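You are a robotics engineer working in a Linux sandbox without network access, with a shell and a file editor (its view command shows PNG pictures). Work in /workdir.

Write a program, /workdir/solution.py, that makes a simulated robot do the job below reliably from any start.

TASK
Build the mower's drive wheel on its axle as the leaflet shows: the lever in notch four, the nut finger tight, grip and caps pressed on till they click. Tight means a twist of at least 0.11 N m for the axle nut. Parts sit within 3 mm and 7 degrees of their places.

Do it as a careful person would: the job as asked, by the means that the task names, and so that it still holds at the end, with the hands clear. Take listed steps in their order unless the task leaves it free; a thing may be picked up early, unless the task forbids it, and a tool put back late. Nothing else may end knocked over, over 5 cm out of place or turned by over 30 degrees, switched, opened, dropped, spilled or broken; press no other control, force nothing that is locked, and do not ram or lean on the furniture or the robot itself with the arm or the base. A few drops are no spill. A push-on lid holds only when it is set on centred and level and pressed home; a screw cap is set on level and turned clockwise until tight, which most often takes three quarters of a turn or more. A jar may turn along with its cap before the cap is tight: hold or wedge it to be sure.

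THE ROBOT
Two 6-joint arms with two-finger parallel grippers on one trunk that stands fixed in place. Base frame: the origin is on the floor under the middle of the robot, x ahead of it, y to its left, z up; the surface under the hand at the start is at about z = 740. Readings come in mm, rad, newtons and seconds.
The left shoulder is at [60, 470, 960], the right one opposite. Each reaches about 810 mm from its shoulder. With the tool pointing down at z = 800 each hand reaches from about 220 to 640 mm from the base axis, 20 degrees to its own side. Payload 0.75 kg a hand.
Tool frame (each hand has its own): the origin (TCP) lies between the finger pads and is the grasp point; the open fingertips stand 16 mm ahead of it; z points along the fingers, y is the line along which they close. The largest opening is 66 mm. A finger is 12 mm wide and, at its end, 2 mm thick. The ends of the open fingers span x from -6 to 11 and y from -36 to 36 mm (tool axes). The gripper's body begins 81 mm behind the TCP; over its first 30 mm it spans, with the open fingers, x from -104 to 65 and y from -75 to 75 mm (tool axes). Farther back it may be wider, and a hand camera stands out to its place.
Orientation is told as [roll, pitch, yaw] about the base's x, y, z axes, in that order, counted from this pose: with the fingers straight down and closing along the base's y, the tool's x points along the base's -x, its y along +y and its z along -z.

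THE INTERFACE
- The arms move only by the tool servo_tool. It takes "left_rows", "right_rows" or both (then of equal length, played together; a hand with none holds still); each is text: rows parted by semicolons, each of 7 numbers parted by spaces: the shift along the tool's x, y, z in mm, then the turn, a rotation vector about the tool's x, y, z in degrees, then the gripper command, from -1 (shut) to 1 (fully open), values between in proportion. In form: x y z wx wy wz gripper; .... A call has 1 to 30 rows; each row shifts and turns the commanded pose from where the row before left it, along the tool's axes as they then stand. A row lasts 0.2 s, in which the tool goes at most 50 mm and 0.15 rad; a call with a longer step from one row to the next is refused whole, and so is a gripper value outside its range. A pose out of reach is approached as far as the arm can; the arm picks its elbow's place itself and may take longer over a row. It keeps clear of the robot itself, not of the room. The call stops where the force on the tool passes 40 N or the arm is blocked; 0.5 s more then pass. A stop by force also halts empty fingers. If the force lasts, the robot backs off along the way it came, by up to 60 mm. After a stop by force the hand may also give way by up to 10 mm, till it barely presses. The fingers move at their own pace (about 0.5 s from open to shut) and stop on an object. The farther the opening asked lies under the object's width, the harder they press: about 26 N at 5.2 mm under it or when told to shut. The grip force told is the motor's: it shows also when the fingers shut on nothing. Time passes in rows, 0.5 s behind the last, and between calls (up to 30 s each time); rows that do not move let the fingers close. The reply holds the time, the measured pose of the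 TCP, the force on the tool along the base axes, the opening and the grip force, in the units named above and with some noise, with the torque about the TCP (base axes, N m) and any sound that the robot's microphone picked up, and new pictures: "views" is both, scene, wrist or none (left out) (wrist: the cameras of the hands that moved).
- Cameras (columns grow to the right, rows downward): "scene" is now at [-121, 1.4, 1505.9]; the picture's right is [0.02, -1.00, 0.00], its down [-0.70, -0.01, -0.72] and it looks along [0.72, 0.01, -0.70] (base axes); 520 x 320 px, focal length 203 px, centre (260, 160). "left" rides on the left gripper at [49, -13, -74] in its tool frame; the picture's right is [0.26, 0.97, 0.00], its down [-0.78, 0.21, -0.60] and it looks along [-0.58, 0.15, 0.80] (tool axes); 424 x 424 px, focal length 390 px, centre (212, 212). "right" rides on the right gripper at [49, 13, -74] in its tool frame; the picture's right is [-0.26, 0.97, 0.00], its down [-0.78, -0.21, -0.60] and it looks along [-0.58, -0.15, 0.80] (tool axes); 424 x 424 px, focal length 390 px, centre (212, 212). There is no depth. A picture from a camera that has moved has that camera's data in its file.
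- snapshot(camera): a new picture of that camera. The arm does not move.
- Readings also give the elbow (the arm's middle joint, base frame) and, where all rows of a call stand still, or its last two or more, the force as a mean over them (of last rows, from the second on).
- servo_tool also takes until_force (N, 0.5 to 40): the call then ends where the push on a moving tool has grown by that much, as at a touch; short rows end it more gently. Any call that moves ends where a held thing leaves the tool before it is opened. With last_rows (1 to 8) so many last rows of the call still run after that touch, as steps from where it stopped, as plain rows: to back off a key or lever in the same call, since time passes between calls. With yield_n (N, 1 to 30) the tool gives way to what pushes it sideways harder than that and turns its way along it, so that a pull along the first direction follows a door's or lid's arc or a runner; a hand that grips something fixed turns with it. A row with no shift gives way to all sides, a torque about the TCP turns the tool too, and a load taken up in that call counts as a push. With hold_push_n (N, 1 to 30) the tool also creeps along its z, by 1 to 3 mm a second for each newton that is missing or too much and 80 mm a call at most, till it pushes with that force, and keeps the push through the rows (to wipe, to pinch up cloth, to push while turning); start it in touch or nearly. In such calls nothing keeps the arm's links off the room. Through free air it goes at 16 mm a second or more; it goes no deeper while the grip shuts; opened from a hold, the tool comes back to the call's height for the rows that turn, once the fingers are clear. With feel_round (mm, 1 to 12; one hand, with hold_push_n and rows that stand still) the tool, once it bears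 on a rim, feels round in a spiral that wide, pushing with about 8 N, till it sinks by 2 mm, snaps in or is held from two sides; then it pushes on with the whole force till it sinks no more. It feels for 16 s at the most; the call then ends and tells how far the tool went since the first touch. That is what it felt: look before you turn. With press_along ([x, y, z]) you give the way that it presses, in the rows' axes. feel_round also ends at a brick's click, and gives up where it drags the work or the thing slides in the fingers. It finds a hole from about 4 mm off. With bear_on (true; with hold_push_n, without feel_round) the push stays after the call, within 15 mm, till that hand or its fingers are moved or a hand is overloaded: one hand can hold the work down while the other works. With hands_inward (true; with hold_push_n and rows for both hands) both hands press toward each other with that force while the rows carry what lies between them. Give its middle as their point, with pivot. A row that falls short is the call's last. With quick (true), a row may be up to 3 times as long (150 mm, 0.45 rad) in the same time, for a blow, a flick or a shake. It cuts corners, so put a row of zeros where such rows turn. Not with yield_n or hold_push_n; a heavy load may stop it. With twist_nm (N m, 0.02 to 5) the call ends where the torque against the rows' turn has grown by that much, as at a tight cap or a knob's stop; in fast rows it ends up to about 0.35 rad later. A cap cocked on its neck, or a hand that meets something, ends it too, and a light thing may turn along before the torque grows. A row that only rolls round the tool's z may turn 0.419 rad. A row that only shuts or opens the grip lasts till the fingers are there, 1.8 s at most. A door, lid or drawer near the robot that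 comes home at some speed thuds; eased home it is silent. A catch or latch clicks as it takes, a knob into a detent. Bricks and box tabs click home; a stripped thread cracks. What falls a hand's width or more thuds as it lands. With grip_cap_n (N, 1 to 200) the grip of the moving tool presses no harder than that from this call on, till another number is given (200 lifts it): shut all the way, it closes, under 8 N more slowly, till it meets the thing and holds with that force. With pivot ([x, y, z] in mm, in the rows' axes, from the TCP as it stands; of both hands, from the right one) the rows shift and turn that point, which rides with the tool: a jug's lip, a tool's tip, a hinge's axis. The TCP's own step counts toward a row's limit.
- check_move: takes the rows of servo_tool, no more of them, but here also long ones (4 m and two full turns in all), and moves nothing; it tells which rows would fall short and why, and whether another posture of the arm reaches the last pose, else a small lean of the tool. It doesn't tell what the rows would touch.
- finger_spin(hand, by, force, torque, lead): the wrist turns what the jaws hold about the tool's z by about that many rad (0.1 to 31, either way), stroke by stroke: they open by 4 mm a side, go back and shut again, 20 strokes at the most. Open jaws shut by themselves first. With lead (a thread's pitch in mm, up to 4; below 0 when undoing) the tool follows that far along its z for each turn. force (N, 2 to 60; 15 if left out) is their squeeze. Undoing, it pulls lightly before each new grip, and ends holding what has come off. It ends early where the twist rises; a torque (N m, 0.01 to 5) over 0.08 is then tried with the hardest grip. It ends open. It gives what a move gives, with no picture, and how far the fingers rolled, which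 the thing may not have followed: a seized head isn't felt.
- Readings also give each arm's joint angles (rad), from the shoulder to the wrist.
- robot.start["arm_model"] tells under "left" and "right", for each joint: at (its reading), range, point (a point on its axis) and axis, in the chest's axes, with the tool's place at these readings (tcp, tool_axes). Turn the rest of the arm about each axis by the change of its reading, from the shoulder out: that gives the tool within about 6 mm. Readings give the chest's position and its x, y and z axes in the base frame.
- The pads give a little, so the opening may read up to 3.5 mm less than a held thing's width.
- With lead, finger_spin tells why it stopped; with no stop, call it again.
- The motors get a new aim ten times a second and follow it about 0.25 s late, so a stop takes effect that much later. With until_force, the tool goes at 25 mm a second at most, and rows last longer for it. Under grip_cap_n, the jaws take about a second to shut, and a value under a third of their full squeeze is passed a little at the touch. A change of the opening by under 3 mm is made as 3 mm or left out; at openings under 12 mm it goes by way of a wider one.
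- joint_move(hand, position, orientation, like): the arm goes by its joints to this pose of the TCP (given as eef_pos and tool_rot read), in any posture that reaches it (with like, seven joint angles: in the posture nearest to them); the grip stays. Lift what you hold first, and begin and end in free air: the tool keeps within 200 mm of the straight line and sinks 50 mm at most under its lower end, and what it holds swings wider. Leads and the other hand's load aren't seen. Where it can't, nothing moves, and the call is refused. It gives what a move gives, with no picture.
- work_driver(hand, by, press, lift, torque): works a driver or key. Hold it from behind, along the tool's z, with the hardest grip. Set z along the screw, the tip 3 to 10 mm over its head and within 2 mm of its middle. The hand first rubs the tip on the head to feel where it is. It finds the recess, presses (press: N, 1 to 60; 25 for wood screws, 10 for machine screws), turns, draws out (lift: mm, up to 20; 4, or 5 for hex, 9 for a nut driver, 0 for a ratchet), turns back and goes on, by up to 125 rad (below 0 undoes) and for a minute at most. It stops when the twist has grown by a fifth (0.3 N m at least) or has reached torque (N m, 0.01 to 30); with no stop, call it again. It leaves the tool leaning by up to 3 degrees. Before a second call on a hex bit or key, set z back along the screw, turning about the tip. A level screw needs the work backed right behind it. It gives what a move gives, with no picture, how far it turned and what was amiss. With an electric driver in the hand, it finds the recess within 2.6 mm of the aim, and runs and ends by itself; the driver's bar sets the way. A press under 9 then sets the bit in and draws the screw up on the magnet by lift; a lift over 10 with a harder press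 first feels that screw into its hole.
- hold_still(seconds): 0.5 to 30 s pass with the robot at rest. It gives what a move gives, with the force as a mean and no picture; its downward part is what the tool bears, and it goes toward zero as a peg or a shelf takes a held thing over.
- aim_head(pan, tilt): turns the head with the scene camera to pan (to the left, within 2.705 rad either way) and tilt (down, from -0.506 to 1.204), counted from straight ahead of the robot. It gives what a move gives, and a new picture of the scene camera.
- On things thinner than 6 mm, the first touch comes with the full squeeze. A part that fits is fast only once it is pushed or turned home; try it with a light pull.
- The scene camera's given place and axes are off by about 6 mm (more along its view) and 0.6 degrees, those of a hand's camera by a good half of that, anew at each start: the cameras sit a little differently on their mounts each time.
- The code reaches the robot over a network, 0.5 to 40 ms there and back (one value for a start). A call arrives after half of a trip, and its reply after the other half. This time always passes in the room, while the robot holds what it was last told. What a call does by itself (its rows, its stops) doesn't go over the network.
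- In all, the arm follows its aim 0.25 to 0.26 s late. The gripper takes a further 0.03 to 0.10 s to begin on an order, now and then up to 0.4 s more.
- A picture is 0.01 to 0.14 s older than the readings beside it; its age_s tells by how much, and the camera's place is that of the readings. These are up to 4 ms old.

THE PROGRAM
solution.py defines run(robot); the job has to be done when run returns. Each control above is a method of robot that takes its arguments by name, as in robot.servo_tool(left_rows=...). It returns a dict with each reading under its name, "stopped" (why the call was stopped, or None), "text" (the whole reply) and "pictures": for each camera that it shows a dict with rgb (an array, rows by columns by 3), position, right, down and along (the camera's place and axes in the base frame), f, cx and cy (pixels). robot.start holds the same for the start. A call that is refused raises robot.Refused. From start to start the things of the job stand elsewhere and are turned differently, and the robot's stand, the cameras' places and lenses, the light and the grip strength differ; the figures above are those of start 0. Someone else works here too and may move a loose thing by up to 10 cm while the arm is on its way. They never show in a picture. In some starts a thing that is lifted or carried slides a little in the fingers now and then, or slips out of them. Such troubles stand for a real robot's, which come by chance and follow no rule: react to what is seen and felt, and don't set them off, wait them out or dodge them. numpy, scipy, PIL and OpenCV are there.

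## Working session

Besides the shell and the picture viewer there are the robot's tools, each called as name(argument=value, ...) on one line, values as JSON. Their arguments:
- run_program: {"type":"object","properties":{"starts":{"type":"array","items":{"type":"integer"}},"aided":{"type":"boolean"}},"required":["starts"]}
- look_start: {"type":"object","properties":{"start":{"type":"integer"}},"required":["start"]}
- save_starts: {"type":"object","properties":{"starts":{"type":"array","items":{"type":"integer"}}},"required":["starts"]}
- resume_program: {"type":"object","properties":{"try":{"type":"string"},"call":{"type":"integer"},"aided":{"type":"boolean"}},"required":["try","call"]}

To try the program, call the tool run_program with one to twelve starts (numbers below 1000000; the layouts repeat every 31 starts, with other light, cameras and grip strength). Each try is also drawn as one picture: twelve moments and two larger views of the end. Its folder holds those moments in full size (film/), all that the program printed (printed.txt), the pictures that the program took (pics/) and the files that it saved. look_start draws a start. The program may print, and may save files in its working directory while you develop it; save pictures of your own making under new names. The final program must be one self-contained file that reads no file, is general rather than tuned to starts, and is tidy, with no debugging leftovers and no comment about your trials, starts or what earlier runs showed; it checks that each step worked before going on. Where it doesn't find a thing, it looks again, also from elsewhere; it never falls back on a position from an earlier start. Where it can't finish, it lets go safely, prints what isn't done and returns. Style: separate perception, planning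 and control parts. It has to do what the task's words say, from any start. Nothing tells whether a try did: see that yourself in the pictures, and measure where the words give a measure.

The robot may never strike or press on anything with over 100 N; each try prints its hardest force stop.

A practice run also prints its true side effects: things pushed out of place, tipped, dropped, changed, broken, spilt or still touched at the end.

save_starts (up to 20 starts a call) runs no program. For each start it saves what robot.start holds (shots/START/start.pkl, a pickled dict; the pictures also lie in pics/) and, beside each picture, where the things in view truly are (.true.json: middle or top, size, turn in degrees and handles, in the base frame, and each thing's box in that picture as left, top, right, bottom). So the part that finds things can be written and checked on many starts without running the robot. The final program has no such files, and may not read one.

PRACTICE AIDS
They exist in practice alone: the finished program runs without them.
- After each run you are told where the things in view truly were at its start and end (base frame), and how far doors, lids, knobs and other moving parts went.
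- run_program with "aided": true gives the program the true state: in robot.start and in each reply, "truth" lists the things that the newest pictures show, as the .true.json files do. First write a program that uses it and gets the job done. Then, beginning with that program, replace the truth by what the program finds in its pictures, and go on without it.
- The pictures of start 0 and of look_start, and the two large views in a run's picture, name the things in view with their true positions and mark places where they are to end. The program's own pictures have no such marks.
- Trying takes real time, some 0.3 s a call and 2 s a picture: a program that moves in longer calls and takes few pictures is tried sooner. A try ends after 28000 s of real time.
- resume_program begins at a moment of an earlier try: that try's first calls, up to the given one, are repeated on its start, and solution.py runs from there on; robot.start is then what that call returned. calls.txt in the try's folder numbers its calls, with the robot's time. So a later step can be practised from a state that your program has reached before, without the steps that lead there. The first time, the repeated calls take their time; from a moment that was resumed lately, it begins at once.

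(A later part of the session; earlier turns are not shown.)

```bash
cd /workdir; cat src/12_bulk.py; cat src/40_plan.py; sed -n 1,60p src/10_solids.py; grep -n "class Placed" -A22 src/10_solids.py; grep -n "class Shape" -A30 src/10_solids.py
```

```text
class Round:
    """The room that an upright disc or ring takes, from the table up to `top`."""

    def __init__(self, radius, top, at=(0, 0), inner=-math.inf):
        self.radius, self.top, self.at, self.inner = radius, top, np.array(at, float), inner

    def placed(self, T):
        at = carry(T, [*self.at, self.top])
        return Round(self.radius, at[2], at[:2], self.inner)

    def gaps(self, points):
        out = np.hypot(points[..., 0] - self.at[0], points[..., 1] - self.at[1])
        return np.maximum(np.maximum(out - self.radius, self.inner - out), points[..., 2] - self.top)


class Block:
    """The room that a convex outline takes, from the table up to `top`, less what some planes cut off."""

    def __init__(self, corners, top, cuts=()):
        self.corners, self.top, self.cuts = np.array(corners, float), top, np.reshape(cuts, (-1, 4))
        self.at = self.corners.mean(0)
        self.radius = float(np.linalg.norm(self.corners - self.at, axis=1).max())
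        self.sides = ConvexHull(self.corners).equations

    def placed(self, T):
        corners = carry(T, np.c_[self.corners, np.full(len(self.corners), self.top)])
        return Block(corners[:, :2], corners[:, 2].max(), self.cuts @ inverse(T))

    def gaps(self, points):
        x, y, z = np.moveaxis(points, -1, 0).copy()
        gaps = reduce(np.maximum, (a * x + b * y + c for a, b, c in self.sides), z - self.top)
        return reduce(np.maximum, (a * x + b * y + c * z + d for a, b, c, d in self.cuts), gaps)


def oblong(x0, x1, y0, y1):
    return [(x0, y0), (x1, y0), (x1, y1), (x0, y1)]


def footprint(bulks, margin, spacing):
    """Points of the plane z = 0 that cover some bulks, widened by a margin."""
    points = []
    for bulk in bulks:
        if isinstance(bulk, Round):
            for radius in np.arange(bulk.radius + margin, 0, -spacing):
                points.append(arc(radius, 0, 360, 2 + math.ceil(TURN * radius / spacing), bulk.at)[1:])
        else:
            low, high = bulk.corners.min(0) - margin, bulk.corners.max(0) + margin
            points.append(np.transpose(grid(*(np.linspace(a, b, 1 + math.ceil((b - a) / spacing))
                                              for a, b in zip(low, high)))))
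    return np.pad(np.vstack(points), ((0, 0), (0, 1)))


# ====================================================================== planning: room and reach

LEAST_BEND = 0.2
JOINT_LOW = np.array([-2.1, -1.3, LEAST_BEND + 0.21, -2.4, 0.2, -3.0])
JOINT_HIGH = np.array([2.1, 1.205, 2.85, 2.4, 2.15, 3.0])
JOINT_ENDS = np.array([3.04, 1.217, 3.09, 3.04, 2.19, 3.04])
JOINT_RESERVE = np.array([0.1, 0.065, 0.15, 0.2, 0.1, 0.15])
JOINT_ARMS = np.array([600, 600, 500, 330, 330, 300])


def rim_points(x0, x1, y0, y1, z, spacing):
    corners = np.array(oblong(x0, x1, y0, y1), float)
    sides = [np.linspace(a, b, math.ceil(norm(b - a) / spacing), endpoint=False)
             for a, b in zip(corners, np.roll(corners, -1, 0))]
    return np.c_[np.vstack(sides), np.full(sum(map(len, sides)), z)]


def hand_points(*openings):
    """Points on the gripper in the tool's frame, at one opening or more, and the room that each is to keep."""
    table = np.array(FINGER + ((-80, -25, 23.5, 7, 42),))[::-1]
    finger = np.vstack([rim_points(*(np.interp(z, table[:, 0], column) for column in table.T[1:]), z, spacing)
                        for z, spacing in ((16.3, 4), (11, 5), (4, 6), (-5, 8), (-16, 10), (-28, 12), (-40, 12),
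                                           (-52, 12), (-66, 14), (-80, 14))])
    finger = np.vstack([finger + (0, opening / 2, 0) for opening in openings])
    body = [rim_points(-35, 35, -75, 75, z, 16) for z in (-81, -120)]
    body += [rim_points(-104, -60, -24, 24, -81, 15), rim_points(-104, -60, -24, 24, -135, 24),
             rim_points(36, 65, -28, 28, -62, 15), rim_points(36, 65, -28, 28, -92, 28),
             rim_points(-40, 40, -40, 40, -200, 40)]
    points = np.vstack([finger, finger * (1, -1, 1), *body])
    return points, np.interp(-points[:, 2], (-16.3, 0, 40, 80), (0, 1.5, 4, 7))


def finger_points(opening, spare):
    """Points that lie `spare` outside the fingers' ends, and the room that each is to keep."""
    table = np.array(FINGER)[::-1]
    rims = []
    for z in (16.3, 8, -4):
        x0, x1, y0, y1 = (np.interp(z, table[:, 0], column) for column in table.T[1:])
        rims.append(rim_points(x0 - spare, x1 + spare, y0, y1 + spare, z - 0.6 * spare, 5))
    finger = np.vstack(rims) + (0, opening / 2, 0)
    return np.vstack([finger, finger * (1, -1, 1)]), np.zeros(2 * len(finger))


def clearance(poses, points, room, obstacles):
    """For each pose, the least gap of the points to the table and the obstacles, less the room they keep."""
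    placed = carry(poses, points)
    least = (placed[..., 2] - TABLE - room).min(-1)
    low, high = placed.reshape(-1, 3).min(0) - 30, placed.reshape(-1, 3).max(0) + 30
    for thing in obstacles:
        if thing.top > low[2] and np.all((thing.at > low[:2] - thing.radius) & (thing.at < high[:2] + thing.radius)):
            least = np.minimum(least, (thing.gaps(placed) - room).min(-1))
    return least


def in_reach(q, reserve=1.0):
    return ((q > JOINT_LOW + reserve * JOINT_RESERVE) & (q < JOINT_HIGH - reserve * JOINT_RESERVE)).all(-1)


def strain(q):
    """How awkward a posture is: a stretched elbow, a straight wrist, joints near their ends."""
    return (np.maximum(0, 0.9 - q[..., 2]) * 3 + np.maximum(0, 0.6 - q[..., 4]) * 3
            + np.maximum(0, abs(q[..., 5]) - 2.2) + 0.15 * abs(q[..., 3]))


def viewpoints(gauge, target, distances, obstacles):
    """Postures whose camera sees the target between the open fingers, and how far off plumb each looks at it.

    In each of them the fingers also have room to shut.
    """
    turn, lean, distance = grid(np.radians(np.arange(-150, 151, 15)), np.radians(np.arange(-35, 41, 7.5)), distances)
    R = tool_axes(gauge.linkage.bearing(target) + turn, lean)
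    eye = gauge.mount[:3, 3]
    sight = unit((0, 0, 8) - eye)
    poses = pose(target - R @ eye - R @ sight * distance[:, None], R)
    q = gauge.linkage.joints(poses)
    good = in_reach(q)
    if good.any():
        good[good] = clearance(poses[good], *hand_points(0, OPENING / 2, OPENING), obstacles) > 12
    return q[good], np.arccos(-(R @ sight)[good, 2]), distance[good]


def spread_out(postures, first, count):
    """Postures as unlike each other as can be, in an order that keeps the way short."""
    chosen = [first]
    while len(chosen) < count:
        apart = np.linalg.norm((postures[:, None] - np.array(chosen)) * (2, 2, 2, 1, 1.5, 0.7), axis=-1).min(1)
        chosen.append(postures[np.argmax(apart)])
    tour = [chosen.pop(0)]
    while chosen:
        tour.append(chosen.pop(int(np.argmin([abs((q - tour[-1]) * JOINT_ARMS).max() for q in chosen]))))
    return tour


def eased(length, step):
    """Shares of a way, from rest to rest, with no step longer than `step`."""
    count = max(1, math.ceil(length / step))
    speeds = np.minimum(1, (np.minimum(np.arange(count + 2), np.arange(count + 2)[::-1]) + 1) / 2)
    return np.cumsum(speeds) / speeds.sum() if count > 1 else np.array([1.0])


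def joint_line(start, goal, step):
    return start + (goal - start) * eased(abs((goal - start) * JOINT_ARMS).max(), step)[:, None]


def straight_line(linkage, start, goal, step):
    change = offset(goal, start)
    shares = eased(max(norm(change[:3]), norm(change[3:]) * 200), step)
    return linkage.joints(np.array([nudged(start, change * share) for share in shares]), LEAST_BEND)


def route(linkage, start, goal, points, room, obstacles, step=40.0):
    """Joint angles from one posture to another: straight up as far as needed, across, and straight down."""
    ends = linkage.tool(np.array([start, goal]))
    needed = np.clip(clearance(ends, points, room, obstacles).min() - 2, 3, 14)
    far = norm(ends[1, :2, 3] - ends[0, :2, 3]) > 120
    least = np.maximum(0, TABLE + 58 - carry(ends, points)[..., 2].min(1)) * far
    for height in (0, *(TABLE + np.arange(50, 330, 25))):
        rises = np.maximum(least, height - ends[:, 2, 3])
        if height and np.all(rises == least):
            continue
        over = shifted(ends, rises[:, None] * UP)
        across = np.minimum(linkage.joints(over, LEAST_BEND), JOINT_ENDS)
        if clearance(linkage.tool(joint_line(*across, 12)), points, room, obstacles).min() > needed:
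            break
    legs = [straight_line(linkage, ends[0], over[0], step * 0.6)] if rises[0] > 1 else []
    legs.append(joint_line(*across, step))
    if rises[1] > 1:
        legs.append(straight_line(linkage, over[1], ends[1], step * 0.6))
    return np.vstack(legs)

# ====================================================================== shapes

NEAR = 0.35


def line_samples(a, b, spacing):
    count = max(1, int(norm(b - a) / spacing + 0.3))
    share = (np.arange(count)[:, None] + 0.5) / count
    return a + (b - a) * share, np.tile(unit(b - a), (count, 1))


def circle_samples(centre, radius, spacing):
    count = int(np.clip(2 * math.pi * radius / spacing, 10, 120))
    angles = np.arange(count) * 2 * math.pi / count
    c, s = np.cos(angles), np.sin(angles)
    return centre + radius * np.c_[c, s, 0 * c], np.c_[-s, c, 0 * c]


class Turned:
    """A solid of revolution about an upright axis, from its (radius, height) profile.

    The profile's corners listed in `faint` give no edges.
    """

    def __init__(self, profile, at=(0, 0), faint=()):
        self.profile = np.array(profile, float)
        self.at = np.array([at[0], at[1], 0.0])
        self.faint = faint

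    def edges(self, eye, spacing):
        found = [circle_samples(self.at + z * UP, r, spacing)
                 for i, (r, z) in enumerate(self.profile) if r > 0 and i not in self.faint]
        eye = eye - self.at
        away, bearing = math.hypot(eye[0], eye[1]), math.atan2(eye[1], eye[0])
        for (r0, z0), (r1, z1) in zip(self.profile, self.profile[1:]):
            if z1 - z0 < 1.5:
                continue
            cosine = (r0 + (r1 - r0) / (z1 - z0) * (eye[2] - z0)) / max(away, 1e-6)
            if abs(cosine) < 1:
                for side in (-1, 1):
                    angle = bearing + side * math.acos(cosine)
                    out = np.array([math.cos(angle), math.sin(angle), 0.0])
                    found.append(line_samples(self.at + out * r0 + z0 * UP,
                                              self.at + out * r1 + z1 * UP, spacing))
        return found

    def hit(self, origin, ray):
        """How far each ray goes till it meets the solid."""
        o, d = (origin - self.at)[:, None, :], ray[:, None, :]
        (r0, z0), (r1, z1) = self.profile[:-1].T, self.profile[1:].T
        dr, dz = r1 - r0, np.where(abs(z1 - z0) < 1e-3, 1e-3, z1 - z0)
        base, rate = r0 + dr / dz * (o[..., 2] - z0), dr / dz * d[..., 2]
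        a = d[..., 0] ** 2 + d[..., 1] ** 2 - rate ** 2
        b = o[..., 0] * d[..., 0] + o[..., 1] * d[..., 1] - base * rate
        c = o[..., 0] ** 2 + o[..., 1] ** 2 - base ** 2
        a, square = np.where(abs(a) < 1e-12, 1e-12, a), b * b - a * c
        nearest = np.full(len(ray), np.inf)
        for sign in (-1, 1):
            t = (-b + sign * np.sqrt(np.maximum(square, 0))) / a
131:class Placed:
132-    """A shape at a pose, as one solid of a larger shape."""
133-
134-    def __init__(self, shape, T):
135-        self.shape, self.pose = shape, T
136-
137-    def edges(self, eye, spacing):
138-        points, tangents = self.shape.edges(self.pose, eye, spacing)
139-        return [(carry(self.pose, points), tangents @ self.pose[:3, :3].T)]
140-
141-    def hit(self, origin, ray):
142-        return self.shape.hit(self.pose, origin, ray)
143-
144-
145-class Shape:
146-    """Solids that move together; `frame` is their pose in the shape's own frame."""
147-
148-    def __init__(self, *solids, frame=np.eye(4)):
149-        self.solids, self.frame = solids, frame
150-
151-    def hit(self, T, origin, ray):
152-        T = T @ self.frame
153-        origin = carry(inverse(T), np.broadcast_to(origin, ray.shape))
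145:class Shape:
146-    """Solids that move together; `frame` is their pose in the shape's own frame."""
147-
148-    def __init__(self, *solids, frame=np.eye(4)):
149-        self.solids, self.frame = solids, frame
150-
151-    def hit(self, T, origin, ray):
152-        T = T @ self.frame
153-        origin = carry(inverse(T), np.broadcast_to(origin, ray.shape))
154-        ray = ray @ T[:3, :3]
155-        return np.min([solid.hit(origin, ray) for solid in self.solids], axis=0)
156-
157-    def edges(self, T, eye, spacing):
158-        """Points on the shape's edges as seen from the eye, and their tangents, in its own frame."""
159-        eye = carry(inverse(T @ self.frame), eye)
160-        found = [edge for solid in self.solids for edge in solid.edges(eye, spacing)]
161-        points, tangents = (np.vstack(column) for column in zip(*found))
162-        return carry(self.frame, points), tangents @ self.frame[:3, :3].T
```

```bash
cd /workdir; cat src/50_arm.py; cat src/60_scout.py
```

```text
# ====================================================================== control: the arms

class Trouble(Exception):
    """A step did not work out; the message says what was seen or felt."""


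def read_pose(reading, side):
    roll, pitch, yaw = reading[side + "_tool_rot"]
    return pose(reading[side + "_eef_pos"], turn_z(yaw) @ turn_y(pitch) @ turn_x(roll) @ turn_y(math.pi))


class Arm:
    """One arm. Poses are true ones: the readings corrected by the gauge.

    The joints sag and stop short of their aim, so each aim is led by a margin, which is refined as the arm moves.
    They are also soft, so a force is made by aiming beyond where they stand.
    """

    # Per joint: a fixed share, and a share for each mm by which the hand's weight hangs out from the joint.
    SAG = np.array([[0, -2, 6.5, 0, 0, 0], [0, 0.054, 0, 0.052, 0.063, 0]]) / 1000
    SLACK = np.array([[2.6, 5.9, 7.5, 2.3, 3.4, 3.5], [0, 0.028, 0, 0.03, 0.009, 0]]) / 1000
    STIFFNESS = np.array([140, 245, 340, 72, 180, 50]) * 1000.0

    def __init__(self, rig, side):
        self.rig, self.side = rig, side
        start = rig.reading
        self.linkage = Linkage(start["arm_model"][side], np.array(start["chest position"]))
        self.aim = read_pose(start, side)
        self.gauge = Gauge(self.linkage, self.aim, start["pictures"][side])
        self.learnt = np.zeros((2, 6))
        self.way = np.zeros(6)
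        self.opening, self.stop = OPENING, None

    @property
    def read_joints(self):
        return self.linkage.joints(read_pose(self.rig.reading, self.side))

    @property
    def joints(self):
        return self.read_joints + self.gauge.trim

    @property
    def tool(self):
        return self.linkage.tool(self.joints)

    @property
    def width(self):
        return float(self.rig.reading[self.side + "_gripper_width"])

    @property
    def load(self):
        """How hard the tool presses down."""
        reading = self.rig.reading
        return float((reading.get(self.side + "_mean force") or reading[self.side + "_contact_force"])[2])

    def view(self):
        """What the hand's camera shows now."""
        if self.side not in self.rig.reading.get("pictures", {}):
            self.play([], 1, picture=True)
        return HandView(self.rig.reading["pictures"][self.side], self.gauge, self.read_joints, self.width)

    def margins(self, q, way):
        """How far the aim has to lead each joint that goes down (-1), up (1) or is to bear no force (0)."""
        overhang = -self.linkage.rates(q, carry(self.linkage.tool(q), (0, 0, -110)))[2]
        slack = self.SLACK[0] + self.SLACK[1] * abs(overhang) + (self.learnt[1] - self.learnt[0]) / 2
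        return self.learnt.mean(0) - self.SAG[0] - self.SAG[1] * overhang + way * slack

    def aim_for(self, q):
        """The aim that takes the joints to these readings, or as near as they go."""
        return self.linkage.tool(np.minimum(q, JOINT_ENDS))

    def state_aim(self):
        """Tells the robot the aim outright; left to rows alone, its own idea of the aim drifts away."""
        R = self.aim[:3, :3] @ turn_y(math.pi)
        angles = [math.atan2(R[2, 1], R[2, 2]), -math.asin(R[2, 0]), math.atan2(R[1, 0], R[0, 0])]
        before, n = self.tool, _N[0]  #D
        with suppress(self.rig.robot.Refused):
            self.rig.call("joint_move", hand=self.side, position=self.aim[:3, 3].tolist(), orientation=angles,
                          like=list(self.rig.reading[self.side + "_joint angles"]))
        note("    aim", "REFUSED" if n == _N[0] else "", offset(self.tool, before)[:3])  #D

    def sync(self):
        """Aims the arm at where it stands; needed wherever the rows sent so far don't tell its aim."""
        self.aim = self.aim_for(self.read_joints + self.margins(self.joints, 0))
        self.way = np.zeros(6)
        self.state_aim()

    def send(self, aims, **options):
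        rows = []
        for aim in aims:
            step = inverse(self.aim) @ aim
            numbers = np.r_[step[:3, 3], np.degrees(rotvec(step[:3, :3])), 2 * self.opening / OPENING - 1]
            rows.append(" ".join(f"{n:.4f}" for n in numbers))
            self.aim = aim
        reply = self.rig.call("servo_tool", **{self.side + "_rows": ";".join(rows)}, **options)
        self.stop = reply["stopped"] or ("out of reach" if "out of reach" in reply["text"] else None)
        if self.stop or "feel_round" in options:
            self.sync()
        return not self.stop

    def play(self, aims, rest=0, picture=False, **options):
        """Sends the aims as rows, then `rest` rows that stand still. True unless the robot stopped the move."""
        steps, last = [], self.aim
        for aim in aims:
            step = offset(aim, last)
            count = max(1, math.ceil(max(norm(step[:3]) / 48, norm(step[3:]) / 0.145)))
            steps += [nudged(last, step * (i + 1) / count) for i in range(count)]
            last = aim
        steps += [last] * rest
        for first in range(0, len(steps), 30):
            views = {"views": "wrist"} if picture and first + 30 >= len(steps) else {}
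            if not self.send(steps[first:first + 30], **views, **options):
                return False
        return True

    def follow(self, goals, free=True, picture=False, **options):
        """Takes the joints through the goals. In free air the margins are refined by where they end."""
        start = reached = self.joints
        aims, margin = [], self.linkage.joints(self.aim) - self.read_joints
        for goal in goals:
            moves = abs(goal - reached) > 0.0009
            self.way = np.where(moves, np.sign(goal - reached), self.way)
            reached = np.where(moves, goal, reached)
            margin = np.where(moves | (self.way == 0), self.margins(reached, self.way), margin)
            aims.append(self.aim_for(reached - self.gauge.trim + margin))
        if not self.play(aims, 2 if picture else 1, picture, **options):
            return False
        MOVES.append((self.side, self.linkage.joints(self.aim), self.read_joints, self.way.copy(), reached - start, reached - self.joints, free, _N[0]))  #D
        if free:
            miss = np.clip(reached - self.joints, -0.012, 0.012) * (reached != start)
            self.learnt += miss * np.array([np.where(self.way < 0, 0.35, 0.1), np.where(self.way > 0, 0.35, 0.1)])
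            self.learnt = np.clip(self.learnt, -0.02, 0.02)
        return True

    def slide(self, goal, step=12.0, **options):
        return self.follow(straight_line(self.linkage, self.tool, goal, step), **options)

    def dip_to(self, point, height):
        """The shift that a point of the tool would make if the shoulder joint alone took it to that height."""
        place = carry(self.tool, point)
        way = self.linkage.rates(self.joints, place)[:3, 1]
        return way * (height - place[2]) / way[2]

    def line_up(self, point, target, tolerance, turn=None, rounds=6):
        """Brings a point of the tool onto the line along which it will dip to the target.

        This is left to the wrist, whose joints move in the finest steps. `turn` tells how far the tool is
        yet to turn about the vertical.
        """
        height, gain, last = carry(self.tool, point)[2], 1.0, math.inf
        for _ in range(rounds):
            place = carry(self.tool, point)
            miss = np.r_[target - place - self.dip_to(point, target[2]), 0, 0, turn() if turn else 0]
            note("    line up", miss[:2], miss[5] * 57, place[2] - height)  #D
            if place[2] < height - 2.5:
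                self.dip(point, height - 0.5)
                continue
            if norm(miss[:2]) < tolerance and abs(miss[5]) < 0.006:
                break
            gain, last = gain * (0.6 if norm(miss[:2]) > max(last, tolerance) else 1), norm(miss[:2])
            rates = self.linkage.rates(self.joints, place)
            care = weights(0.2, 0.2, 1.5, 0.01, 0.01, 0.002 if turn else 0.01)
            coarse = max(0.0004, 0.0003 * norm(miss) ** 2)
            change = gain * np.linalg.solve(rates.T @ care @ rates + weights(coarse, coarse, coarse, 0.03, 0.03, 0.03),
                                            rates.T @ care @ miss)
            if self.load > 9 or not self.follow([self.joints + change * 0.5, self.joints + change]):
                break

    def dip(self, point, height, **options):
        """Takes a point of the tool to a height by the shoulder alone: its way is then exact, however it jerks."""
        place = carry(self.tool, point)
        angle = (height - place[2]) / self.linkage.rates(self.joints, place)[2, 1]
        shares = eased(abs(height - place[2]), 3.0)
        return self.follow(self.joints + np.outer(shares, (0, angle, 0, 0, 0, 0)), **options)

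    def feel(self, width, force=4.0):
        """Sinks straight down till the tool bears, feels round for a way on, and sinks till it bears again."""
        lower = self.linkage.joints(shifted(self.tool, -25 * UP)) - self.gauge.trim
        down = unit(self.linkage.tool(lower)[:3, 3] - self.linkage.tool(self.read_joints)[:3, 3]) @ self.aim[:3, :3]
        self.send([self.aim] * 3, hold_push_n=force, feel_round=width, press_along=down.tolist())

    def push(self, point, force, move=np.zeros(6), rows=5, rest=2):
        """Leans on what a point of the tool touches, with about this force beyond the friction.

        The joints are also urged by `move`; the shoulder, which does most of the work, is urged in any case.
        """
        give = self.linkage.rates(self.joints, carry(self.tool, point))[:3].T @ force / self.STIFFNESS
        way = np.clip(np.where(np.arange(6) == 1, give + move, move) / 0.004, -1, 1)
        goal = self.read_joints + move + give + self.margins(self.joints, way)
        self.way = np.zeros(6)
        return self.play(self.aim_for(np.linspace(self.linkage.joints(self.aim), goal, rows + 1)[1:]), rest)

    def press(self, tool, point, force, done=lambda: False, along=-UP):
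        """Presses down harder and harder, keeping to the plumb line through the pose `tool`.

        It ends when `done` says so, or when the tool sinks no more under this force.
        """
        asked, sunk = 0.0, 0.0
        for _ in range(22):
            if done() or (self.load > force - 2.5 or asked > 1.2 * force) and sunk < 0.4:
                break
            asked += np.clip(0.8 * (force - self.load), 0, 6 if sunk < 1.5 else 1)
            before = carry(self.tool, point)[2]
            lower = shifted(tool, (before - np.clip(sunk + 1, 1, 5) - carry(tool, point)[2]) * UP)
            move = self.linkage.joints(lower, LEAST_BEND) - self.joints
            pressed = self.push(point, asked * along, move, rows=4, rest=3)
            sunk = before - carry(self.tool, point)[2]
            PUSHES.append((self.side, self.linkage.joints(self.aim) - self.read_joints - self.margins(self.joints, 0), self.read_joints, self.rig.reading, asked, pressed))  #D
            note("    press", round(asked), carry(self.tool, point) - np.r_[carry(tool, point)[:2], TABLE], offset(self.tool, tool)[3:] * 57, np.array(self.rig.reading[self.side + "_contact_force"]), self.load, self.rig.clicks)  #D
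            if not pressed:
                break

    def relax(self):
        """Takes all push off the tool, leaving it where it is."""
        for _ in range(2):
            start = self.joints
            self.push((0, 0, 0), np.zeros(3), rows=3, rest=0)
            if abs(self.joints - start).max() < 0.004:
                break

    def set_opening(self, opening):
        self.opening = float(np.clip(opening, 0, OPENING))
        self.play([], 2)


class Rig:
    """The robot with its newest reading."""

    def __init__(self, robot):
        self.robot, self.reading = robot, robot.start
        self.arms = {side: Arm(self, side) for side in HANDS}
        self.clicks = 0

    def call(self, name, **arguments):
        self.reading = getattr(self.robot, name)(**arguments)
        self.clicks += bool(re.search("heard:.*(snap|click)", self.reading["text"]))
        return self.reading


# ====================================================================== control: looking round

class Scout:
    """Moves the cameras to find the fixture and the parts, and keeps the arms off each other."""

    def __init__(self, rig):
        self.rig, self.bench, self.busy = rig, None, None
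        self.surveyed = False

    def obstacles(self, without=None):
        """Till the table has been searched, any spot of it may hold something as high as the axle."""
        unknown = [] if self.surveyed else [Block(oblong(0, 900, -900, 900), TABLE + AXLE_TOP)]
        return unknown + (self.bench.obstacles(without) if self.bench else [])

    def travel(self, arm, goal, load=np.zeros((0, 3)), picture=False):
        arm.state_aim()
        points, room = hand_points(arm.opening, arm.width)
        way = route(arm.linkage, arm.joints, goal, np.vstack([points, load]), np.r_[room, np.full(len(load), 3.0)],
                    self.obstacles(), step=30 if len(load) else 40)
        if not arm.follow(way, picture=picture):
            raise Trouble(f"the {arm.side} arm was stopped on its way: {arm.stop}")

    def park(self, arm):
        self.travel(arm, arm.linkage.joints(pose(arm.linkage.shoulder + (200, 0, 10), tool_axes(0))))
        self.busy = None

    def use(self, side):
        """The arm of that side, with the other one out of its way."""
        if self.busy not in (None, side):
            self.park(self.rig.arms[self.busy])
        self.busy = side
        return self.rig.arms.get(side)

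    def look_from(self, side, q):
        arm = self.use(side)
        if arm.opening < OPENING and clearance(arm.tool[None], *hand_points(OPENING), self.obstacles())[0] < 3:
            self.travel(arm, q)
        arm.opening = OPENING
        self.travel(arm, q, picture=True)
        return arm.view()

    def look_at(self, target, slant=0.7, other_than=()):
        """A close view of a point, about `slant` off plumb, from none of the places given."""
        options = []
        for side, arm in self.rig.arms.items():
            q, slants, distances = viewpoints(arm.gauge, target, (150, 185, 220), self.obstacles())
            costs = (3 * abs(slants - slant) + distances / 150 + 0.5 * strain(q) + (side != self.busy)
                     + abs((q - arm.joints) * JOINT_ARMS).max(1) / 400 * (side == self.busy))
            for eye in other_than:
                costs += 3 * (np.linalg.norm((arm.linkage.tool(q) @ arm.gauge.mount)[:, :3, 3] - eye, axis=1) < 110)
            options += [(costs.min(), side, q[np.argmin(costs)])] if len(q) else []
        if not options:
            raise Trouble("no camera can be brought to look at the work")
        return self.look_from(*min(options, key=lambda option: option[0])[1:])

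    def inspect(self, step, least):
        """Notes how a step's part sits on its shaft, or that no picture bears it out there by more than `least`.

        Returns the pictures that it took.
        """
        bench, kind, views = self.bench, step.kind, []
        seat, best = bench.seat(step), (least, None)
        bench.built.setdefault(step, seat)
        spot = (95, 0, LEVER_THICKNESS) if kind is LEVER else (0, 0, kind.height)
        for _ in range(3):
            view = self.look_at(carry(bench.fixture.pose @ seat, spot), other_than=[view.eye for view in views])
            views.append(view)
            fixture, bodies = bench.sight_fixture(view, step), bench.bodies(step)
            fit = fit_built(view, kind, fixture @ seat, step.depth + 2, bodies)
            score = fit.support + seal_evidence(view, kind, fit.pose, bodies)
            note("  built", kind.name, round(fit.support, 2), round(score, 2), fit.count, offset(fit.pose, fixture @ seat) * (1, 1, 1, 57, 57, 57))  #D
            show(view, [(kind.shape, fit.pose), (FIXTURE, fixture)])  #D
            truth(self.rig, kind.name)  #D
            keep('built', view, step, fixture @ seat, bench, self.rig)  #D
            if score > best[0]:
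                best = score, inverse(fixture) @ fit.pose
            if best[0] > SURE:
                break
        if best[1] is None:
            del bench.built[step]
        else:
            bench.built[step] = best[1]
        return views

    def find_fixture(self):
        for arm in self.rig.arms.values():
            arm.sync()
            self.park(arm)
        for pan, tilt in ((0, 0.85), (0.3, 0.7), (-0.3, 0.7), (0, 1.05)):
            view = View(self.rig.call("aim_head", pan=pan, tilt=tilt)["pictures"]["scene"])
            fixture = spot_fixture(view)
            board = None if fixture is None else spot_board(view, fixture)
            if board is not None:
                self.bench = Bench([arm.gauge for arm in self.rig.arms.values()], fixture, board)
                return
        raise Trouble("the fixture with the axle and the leaflet are nowhere to be seen")

    def calibrate(self, side):
        """Learns an arm's errors from pictures of the fixture, taken in postures that differ widely."""
        gauge, bench, views = self.rig.arms[side].gauge, self.bench, []
        middle = carry(bench.fixture.pose, (15, 0, 30))
        q, slant, distance = viewpoints(gauge, middle, (240, 280, 320), self.obstacles())
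        first = q[np.argmin(slant + 0.2 * strain(q) + 0.3 * abs(q[:, 5]) - distance / 100)]
        for count in (8, 5):
            for posture in spread_out(q[slant < max(0.95, slant.min() + 0.3)], first, count):
                view = self.look_from(side, posture)
                fit = fit_fixture(view, bench.fixture.pose, 90 if not views else 45 if len(views) < 4 else 16)
                note("  fixture", side, round(fit.support, 2), offset(fit.pose, bench.fixture.pose)[:3])  #D
                if fit.support > 0.55:
                    bench.survey.add(view, bench.fixture, fit, 200)
                    bench.survey.solve()
                    views.append(view)
            if len(views) >= 7:
                return views
            first = q[np.argmin(slant + 0.5 * abs(abs(q[:, 5]) - 0.8))]
        raise Trouble(f"the {side} hand's camera does not make out the fixture")

    def look_closer(self, search, find):
        eyes = [other.view.eye for other in search.finds if find.is_like(other)]
        try:
            view = self.look_at(carry(find.fit.pose, find.rest.middle), 0.6 if search.verdicts(find) else 0.3, eyes)
        except Trouble:
            view = find.view
            search.checks.append((find, 0.0))
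        else:
            search.check(find, view)
        return view

    def hunt(self, views=(), near=None):
        """Searches the table for the parts that are not located.

        For parts that have been lost, it begins at `near`. These may lie in any way, so each gets two close views.
        """
        bench, wanted, lost = self.bench, self.bench.missing(), near is not None
        rests = ways_to_lie(wanted) if lost else [rest for rest in LAID_OUT if rest.kind in wanted]
        search = Search(wanted, rests, bench.obstacles())
        worth = 1 / (1 + (np.linalg.norm(bench.cells - near, axis=1) / 70) ** 4) if lost else np.ones(len(bench.cells))
        plan = SearchPlan([arm.gauge for arm in self.rig.arms.values()], bench.cells, worth, self.obstacles())
        views, chosen = list(views), []
        for _ in range(70):
            doubtful = [find for find in chosen
                        if (lost or search.standing(find) < SURE) and len(search.verdicts(find)) < 2]
            if len(chosen) == len(wanted) and not doubtful:
                break
            if views:
                view = views.pop()
                view.place()
                if not lost and plan.gain(view) < 0.02 * worth.sum():
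                    continue
            elif doubtful and (len(chosen) == len(wanted) or plan.round):
                view = self.look_closer(search, doubtful[0])
            else:
                choice = plan.next_view(self.busy, self.rig.arms[self.busy or "left"].joints)
                if choice is None:
                    break
                view = self.look_from(*choice)
            plan.tick_off(view)
            bench.note_table(view)
            search.scan(view)
            chosen = search.best()
            note("  hunt", len(chosen), "of", len(wanted), "left", plan.left())  #D
        if lost: note("  rivals", sorted({(round(search.standing(f), 2), round(f.score, 2), int(round(f.rest.frame[2, 2])), f.rest.floor, *f.fit.pose[:2, 3].round().tolist()) for f in search.finds}, reverse=True)[:12])  #D
        for find in chosen:
            part = bench.admit(find, search.finds)
            note("  found", part.kind.name, round(find.score, 2), part.rest.frame[2, 2:].round(), part.middle, round(math.degrees(heading(part.mark.pose))))  #D
        bench.survey.solve(3)
        self.surveyed = True
```

```bash
cd /workdir; cat mk.sh; ls dev; cat dev/opt.py; cat dev/devtail.py | head -150; cat src/00_head.py
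```

```text
#!/bin/bash
cd /workdir; cat src/*.py > solution.py; for f in "$@"; do cat dev/$f.py >> solution.py; done; python3 -m py_compile solution.py
an1.py
an2.py
base.py
boards.pkl
chk.py
data9.py
det.py
devtail.py
ds.py
ed.py
err1.py
err2.py
exp1.py
exp2.py
false.py
final_042.py
fix.pkl
fix2.pkl
fix3.pkl
fixposes.pkl
fuzz.py
fz.py
gaps.py
grav.py
grid.py
jj.py
lead.py
lead2.py
lead3.py
lg.py
lib.py
map.py
mb.py
mb2.py
mb3.py
mb4.py
mbf.py
mbp.py
mock.py
names.py
neg.py
neg2.py
neg3.py
odd.py
oor.py
opt.py
opt_odd.py
ortho.py
parts.pkl
picks.py
pp.py
sc.py
sh.py
st.py
stiff.py
stiff2.py
t1.py
t2.py
t3.py
t4.py
t5.py
tr.py
tri.py
wh.py
wl.py
PEEK=True


import pickle as _pk, traceback as _tb, os as _os
np.set_printoptions(precision=1,suppress=True,linewidth=200)
LOG=[];MOVES=[];PUSHES=[];PEEK=False;LAST=99;MOST=99;_N=[0,0];_OUT=open('notes.txt','w')
def note(*a): print('%4d'%_N[0],*a,file=_OUT,flush=True)
def show(view,things):
    im=cv2.resize((255*(view.rgb[...,::-1]/255.)**.75).astype('u1'),None,fx=1.5,fy=1.5,interpolation=cv2.INTER_CUBIC)
    for (sh,T),col in zip(things,[(255,255,0),(255,0,255),(0,255,0)]):
        for u,v in view.project(carry(T,visible_edges(view,sh,T,[t for t in things if t[0] is not sh],pitch=5)[0]))*1.5: im[int(v-.5):int(v+1.5),int(u-.5):int(u+1.5)]=col
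    im=im[::-1,::-1].copy();cv2.putText(im,str(_N[0]),(5,25),0,.9,(0,255,255),2);_os.makedirs('show',exist_ok=True);_N[1]+=1;cv2.imwrite('show/%04d_%03d.jpg'%tuple(_N),im)
class Spy:
    def __init__(s,robot): s._r=robot;s.start=robot.start;s.Refused=robot.Refused;LOG.append(('start',{},robot.start))
    def __getattr__(s,name):
        f=getattr(s._r,name)
        def g(**kw):
            r=f(**kw);_N[0]+=1;LOG.append((name,kw,{k:v for k,v in r.items() if k!='pictures'}))
            if r['stopped']: note('STOP',r['stopped'].split('):')[-1].split(';')[0][:90])
            for l in r['text'].split('\n'):
                if 'sound' in l or 'click' in l or 'heard' in l: note('SOUND',l)
            return r
        return g
def savelog(): _pk.dump(LOG,open('log.pkl','wb'));_pk.dump(MOVES,open('moves.pkl','wb'));_pk.dump([p[:3]+({k:v for k,v in p[3].items() if k!='pictures'},)+p[4:] for p in PUSHES],open('pushes.pkl','wb'))
_run=run
_print=print
def print(*a,**k):
    _print(*a,**k)
    if 'file' not in k: note('PRINT',*a)
def run(robot):
    try: _run(Spy(robot))
    except Exception as e: note(_tb.format_exc()[-900:]);_print(repr(e)[:200])
    savelog()

RESUME=None;FORCE=[]
def _named():
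    d={k:v for k,v in globals().items() if isinstance(v,Kind)}
    for k,v in list(d.items()): d['up'+k]=upright(v);d['side'+k]=on_side(v)
    d.update({'step%d'%i:s for i,s in enumerate(STEPS)});d.update({'laid%d'%i:s for i,s in enumerate(LAID_OUT)})
    d.update({'cls'+k:v for k,v in globals().items() if isinstance(v,type) and v.__module__==Kind.__module__})
    return d
import types as _ty
def _rebuild(name): 
    c=globals()[name];return c.__new__(c)
def _enc(o,memo,ids):
    if id(o) in ids: return ('@',ids[id(o)])
    if isinstance(o,Spy): return ('@','robot')
    if id(o) in memo: return ('#',id(o))
    if type(o).__module__==Kind.__module__ and hasattr(o,'__dict__'):
        memo[id(o)]=None;memo[id(o)]=(type(o).__name__,{k:_enc(v,memo,ids) for k,v in o.__dict__.items() if k not in('edge_maps','openness')});return ('#',id(o))
    if isinstance(o,dict): return ('d',[(_enc(k,memo,ids),_enc(v,memo,ids)) for k,v in o.items()])
    if isinstance(o,(list,tuple,set)): return (type(o).__name__,[_enc(v,memo,ids) for v in o])
    return ('v',o)
def checkpoint(scout,tag=''):
    memo={};root=_enc(scout,memo,{id(v):k for k,v in _named().items()})
    _pk.dump((root,memo),open('state_%d.pkl'%_N[0],'wb'));note('CHECKPOINT',tag)
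def restore(path,robot):
    root,memo=_pk.load(open(path,'rb'));names=_named();names['robot']=robot
    objs={i:_rebuild(c) for i,(c,_) in memo.items()}
    def dec(e):
        t,v=e
        if t=='@': return names[v]
        if t=='#': return objs[v]
        if t=='d': return {dec(a):dec(b) for a,b in v}
        if t=='v': return v
        return {'list':list,'tuple':tuple,'set':set}[t](dec(x) for x in v)
    for i,(c,d) in memo.items(): objs[i].__dict__.update({k:dec(v) for k,v in d.items()})
    for o in objs.values():
        if isinstance(o,Bench) and not hasattr(o,'vain_looks'): o.vain_looks=[]
        if isinstance(o,Bench) and not hasattr(o,'board'): o.board=shifted(o.fixture.pose@pose((0,270,0)),(o.fixture.expected-o.fixture.pose)[:3,3])
    return dec(root)
def resumed(robot):
    import glob
    if robot.start['clock']<1: return None
    for path,call,clock,code in FORCE:
        if abs(clock-robot.start['clock'])<3:
            job=restore('/workdir/runs/'+path+'.pkl',robot);_N[0]=call;job.rig.reading=robot.start;bench=job.bench
            exec(code,{**globals(),**locals()});return job
    key='%.1f %s %s'%(robot.start['clock'],np.round(robot.start['left_eef_pos']),np.round(robot.start['right_eef_pos']))
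    for f in sorted(glob.glob('/workdir/runs/*/state_*.pkl'),reverse=True)[:400]:
        if RESUME and not any(r in f for r in RESUME): continue
        s=restore(f,robot);r=s.rig.reading
        if abs(r['clock']-robot.start['clock'])<3 and all(norm(np.array(robot.start[side+'_eef_pos'])-r[side+'_eef_pos'])<1.5 for side in HANDS):
            _N[0]=int(f.split('_')[-1][:-4]);note('resume',f,robot.start['clock']-r['clock'],[np.array(robot.start[side+'_eef_pos'])-r[side+'_eef_pos'] for side in HANDS])
            s.rig.reading=robot.start;return s
    raise RuntimeError('no state '+key)
def truth(rig,*names):
    for t in rig.reading.get('truth',[]):
        if any(n in str(t.get('name')) for n in names): note('   TRUTH',t['centre'],'yaw',t['yaw'],'tilt',t['tilt'],'z',t['foot_top_z'][0]-740)
def keep(tag,view,what,expected,bench,rig):
    kind=getattr(what,'kind',what);_os.makedirs('keep',exist_ok=True)
    ts=[t for t in rig.reading.get('truth',[]) if t['name']==kind.name]
    t=min(ts,key=lambda t:norm(np.array(t['centre'])-expected[:3,3])) if ts else None
    _pk.dump(dict(tag=tag,kind=kind.name,step=STEPS.index(what) if what in STEPS else None,pic=dict(rgb=view.rgb,f=view.focal,cx=view.centre[0],cy=view.centre[1]),camera=view.camera,tool=view.tool,opening=view.opening,expected=expected,
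      fixture=bench.fixture.pose,built={STEPS.index(s):T for s,T in bench.built.items()},truth=t),open('keep/%04d_%s.pkl'%(_N[0],tag),'wb'))
def peek(hand):
    if not PEEK: return
    old=hand.rig.reading;r=hand.rig.call('snapshot',camera=hand.arm.side);hand.rig.reading={**old,'pictures':r['pictures'],'truth':r.get('truth',[])}
    T=hand.part_pose;ts=[t for t in r.get('truth',[]) if t['name']==hand.kind.name]
    if ts:
        t=min(ts,key=lambda t:norm(np.array(t['centre'])-T[:3,3]));note('      true',t['foot_top_z'][0]-740,'tilt',t['tilt'],'yaw',t['yaw'])
    v=hand.arm.view();show(v,[(hand.kind.shape,T)]);keep('peek',v,hand.kind,T,hand.bench,hand.rig);hand.rig.reading=old

ODD={}
def put(job,part,rest):
    b=job.bench;kind=part.kind;lk=job.linkages;others=b.obstacles(part)+(part.bulk if part.rest.stays else []);ways=[]
    srcs=sources_of(lk,part,kind,b.obstacles());rng=np.random.default_rng(_N[0])
    for T in free_places(b,rest,others,9 if rest.period==TURN else 24):
        stop=station(lk,kind,T@rest.frame,others+[k.placed(T) for k in rest.bulk],40,rest)
        for s in srcs: c,how=link(s,stop);ways.append((c+rng.random()*2,how,s,stop))
    cost,(arm,turn,lean),s,t=min(ways,key=lambda w:w[0])
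    if not np.isfinite(cost): raise Trouble('meddle: no way')
    job.shift(part,Move(cost,HANDS[arm],kind,inverse(part.pose)@s.pose,grasp(kind,GRASP_TURNS[turn],GRASP_LEANS[lean]),t.pose,rest))
def meddle(job,step):
    key=round(job.bench.fixture.pose[0,3]+job.bench.fixture.pose[1,3])
    how=ODD(job,step) if callable(ODD) else None
    if not how: return
    b=job.bench;kind=step.kind;last=lambda:[p for p in b.parts if p.kind is kind][-1]
    note('MEDDLE',kind.name,how)
    try:
        if not last().rest.lying: put(job,last(),on_side(kind))
        if how=='inv': put(job,last(),upside_down(kind))
        p=last();b.remove(p);near=p.middle
    except Lost as e: note('meddle lost',e);near=e.near
    except Trouble as e: note('meddle trouble',e);near=job.free_hand()
    truth(job.rig,kind.name);job.hand=None;checkpoint(job,'odd '+kind.name)
    if b.missing(): job.scout.hunt(near=near)
    note('MEDDLED')
"""Builds the mower's drive wheel on its axle, step by step as the leaflet shows.

Units are mm, rad and N. Poses are 4 x 4 matrices. The parts of this file:
geometry, shapes, perception, planning, control, and the job itself.
"""
import math
import re
from contextlib import suppress
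from dataclasses import dataclass, field, replace
from functools import cache, cached_property, lru_cache, partial, reduce

import cv2
import numpy as np
from numpy.lib.stride_tricks import sliding_window_view
from scipy.linalg import block_diag
from scipy.spatial import ConvexHull, cKDTree

TABLE = 740.0
TURN = 2 * math.pi
UP = np.array([0.0, 0.0, 1.0])
HANDS = ("left", "right")


# ====================================================================== geometry

def norm(v):
    return float(np.linalg.norm(v))


def unit(v):
    v = np.asarray(v, float)
    return v / np.maximum(np.linalg.norm(v, axis=-1, keepdims=True), 1e-12)


def wrap(angle, period=TURN):
    return (angle + period / 2) % period - period / 2


def rotation(vector):
    return cv2.Rodrigues(np.array(vector, float))[0]


def rotvec(R):
    skew = np.array([R[2, 1] - R[1, 2], R[0, 2] - R[2, 0], R[1, 0] - R[0, 1]]) / 2
    sine, cosine = norm(skew), (np.trace(R) - 1) / 2
    if sine < 1e-4 and cosine < 0:
        return cv2.Rodrigues(np.ascontiguousarray(R))[0].ravel()
    return skew * (math.atan2(sine, cosine) / sine if sine > 1e-12 else 1.0)


def turn_about(axis, angle):
    """Rotations about a coordinate axis, for one angle or an array of them."""
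    i, j = (axis + 1) % 3, (axis + 2) % 3
    R = np.zeros(np.shape(angle) + (3, 3))
    R[..., axis, axis] = 1
    R[..., i, i] = R[..., j, j] = np.cos(angle)
    R[..., j, i] = np.sin(angle)
    R[..., i, j] = -R[..., j, i]
    return R


turn_x, turn_y, turn_z = (partial(turn_about, axis) for axis in range(3))


def pose(position=(0, 0, 0), R=np.eye(3)):
    T = np.zeros(np.broadcast_shapes(np.shape(position)[:-1], R.shape[:-2]) + (4, 4))
    T[..., :3, :3], T[..., :3, 3], T[..., 3, 3] = R, position, 1
    return T


def inverse(T):
    return pose(-T[:3, :3].T @ T[:3, 3], T[:3, :3].T)


def carry(T, points):
    shift = T[..., None, :3, 3] if T.ndim > 2 else T[:3, 3]
    return np.asarray(points, float) @ np.swapaxes(T[..., :3, :3], -1, -2) + shift


def nudged(T, step):
    """T shifted by step[:3] and turned about its own origin by step[3:]."""
    return pose(T[:3, 3] + step[:3], rotation(step[3:]) @ T[:3, :3])


def offset(T, origin):
    """The step that takes the pose origin to T."""
    return np.r_[T[:3, 3] - origin[:3, 3], rotvec(T[:3, :3] @ origin[:3, :3].T)]


def shifted(T, shift):
    return pose(T[..., :3, 3] + shift, T[..., :3, :3])


def heading(T):
    return math.atan2(T[1, 0], T[0, 0])


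def levelled(T):
    return pose(T[:3, 3], turn_z(heading(T)))


def angle_between(a, b):
    return math.acos(min(1.0, max(-1.0, float(unit(a) @ unit(b)))))


def tilt_of(T):
    return angle_between(T[:3, 2], UP)


def swing(a, b):
    """The shortest rotation that takes direction a to direction b."""
    return rotation(unit(np.cross(a, b)) * angle_between(a, b))


def arc(radius, first, last, count, centre=(0, 0)):
    angles = np.radians(np.linspace(first, last, count))
    return np.c_[np.cos(angles), np.sin(angles)] * radius + centre


def grid(*axes):
    """All combinations of the values on some axes, as one flat array per axis."""
    return [values.ravel() for values in np.meshgrid(*axes, indexing="ij")]
```

```bash
cd /workdir; grep -n "def wrong_way_round" -B32 -A22 src/30_find.py; grep -n "LEVER_BY_POST" src/*.py
```

```text
183-def covered_colours(view, kind, T, bodies=()):
184-    """The colours of some of the pixels that a part would cover."""
185-    pixels = np.clip(view.project(carry(T, kind.shape.edges(T, view.eye, 3.0)[0])), 0, view.size)
186-    pixels = np.transpose(grid(*np.linspace(pixels.min(0), pixels.max(0), 24).T))
187-    rays = view.rays(pixels)
188-    depth = kind.shape.hit(T, view.eye, rays)
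189-    shown = np.isfinite(depth) & (sample(view.openness, pixels) > 2)
190-    for shape, place in bodies:
191-        shown &= shape.hit(place, view.eye, rays) > depth - 1
192-    return sample(view.rgb, pixels)[shown]
193-
194-
195-def off_colour(view, kind, T):
196-    """How far the colour of the pixels that a part would cover is from the part's."""
197-    colours = covered_colours(view, kind, T)
198-    if len(colours) < 10:
199-        return 1.0
200-    tint = chroma(colours.mean(0)) - table_tint(view)
201-    least, most = np.reshape(kind.tint, (2, 2)).T
202-    return norm(tint - np.clip(tint, least, most))
203-
204-
205-def seal_evidence(view, kind, T, bodies):
206-    """Rings on one axle have much the same edges; but a bearing shows its red seal, and the steel washer hides it."""
207-    telling = kind is BEARING or kind is STEEL_WASHER and T[2, 3] < TABLE + SHOULDER + 2.5
208-    colours = covered_colours(view, kind, T, bodies) if telling else []
209-    if len(colours) < 10:
210-        return 0.0
211-    red = np.mean(chroma(colours)[:, 0] - table_tint(view)[0] > 0.7)
212-    return np.interp(red, (0.03, 0.18), (-0.3, 0)) if kind is BEARING else np.interp(red, (0.08, 0.2), (0.1, -0.2))
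213-
214-
215:def wrong_way_round(view, kind, T):
216-    """How plainly a small cap shows the mouth of its bore where its closed top ought to be."""
217-    if not kind.mouth or T[:3, 2] @ unit(view.eye - T[:3, 3]) < 0.65:
218-        return 0.0
219-    mouth = Shape(Turned([(kind.mouth, kind.height), (0, kind.height)]))
220-    return max(0.0, fit_edges(view, mouth, T, weights(1, 1, 1, 0.02, 0.02, 0.02), reaches=(6, 3, 1.5)).support - 0.3)
221-
222-
223-def turned_to_hole(view, T):
224-    """The shield at T, turned to where the picture shows its outer hole; None if that doesn't show."""
225-    turns = np.radians(np.arange(0, 360, 1.5))
226-    poses = T @ pose(R=turn_z(turns))
227-    points, tangents = circle_samples(np.array([SHAFT_X, 0, 2]), 10.45, 2.7)
228-    points, tangents = carry(poses, points), tangents @ np.swapaxes(poses[:, :3, :3], 1, 2)
229-    u, v = np.moveaxis(np.clip(view.project(points), 0, view.size - 1).astype(int), -1, 0)
230-    match = (view.edge_maps[direction_bins(view.normals(points, tangents)), v, u] * (view.openness[v, u] > 2)).mean(1)
231-    best = np.argmax(match)
232-    rival = match[abs(wrap(turns - turns[best])) > 0.3].max()
233-    note("    hole", round(match[best], 2), round(rival, 2), round(57.3 * wrap(turns[best])))  #D
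234-    return poses[best] if match[best] > max(0.2, 1.6 * rival) else None
235-
236-
237-def green_around(view, rest, T):
src/14_things.py:114:LEVER_BY_POST = replace(LEVER, width=8.8, low=11, at=LEVER_POST, sides=0)
src/45_grasp.py:207:    holds = [kind] + [LEVER_BY_POST] * (kind is LEVER)
src/70_job.py:208:        kind = LEVER if self.kind is LEVER_BY_POST else self.kind
```

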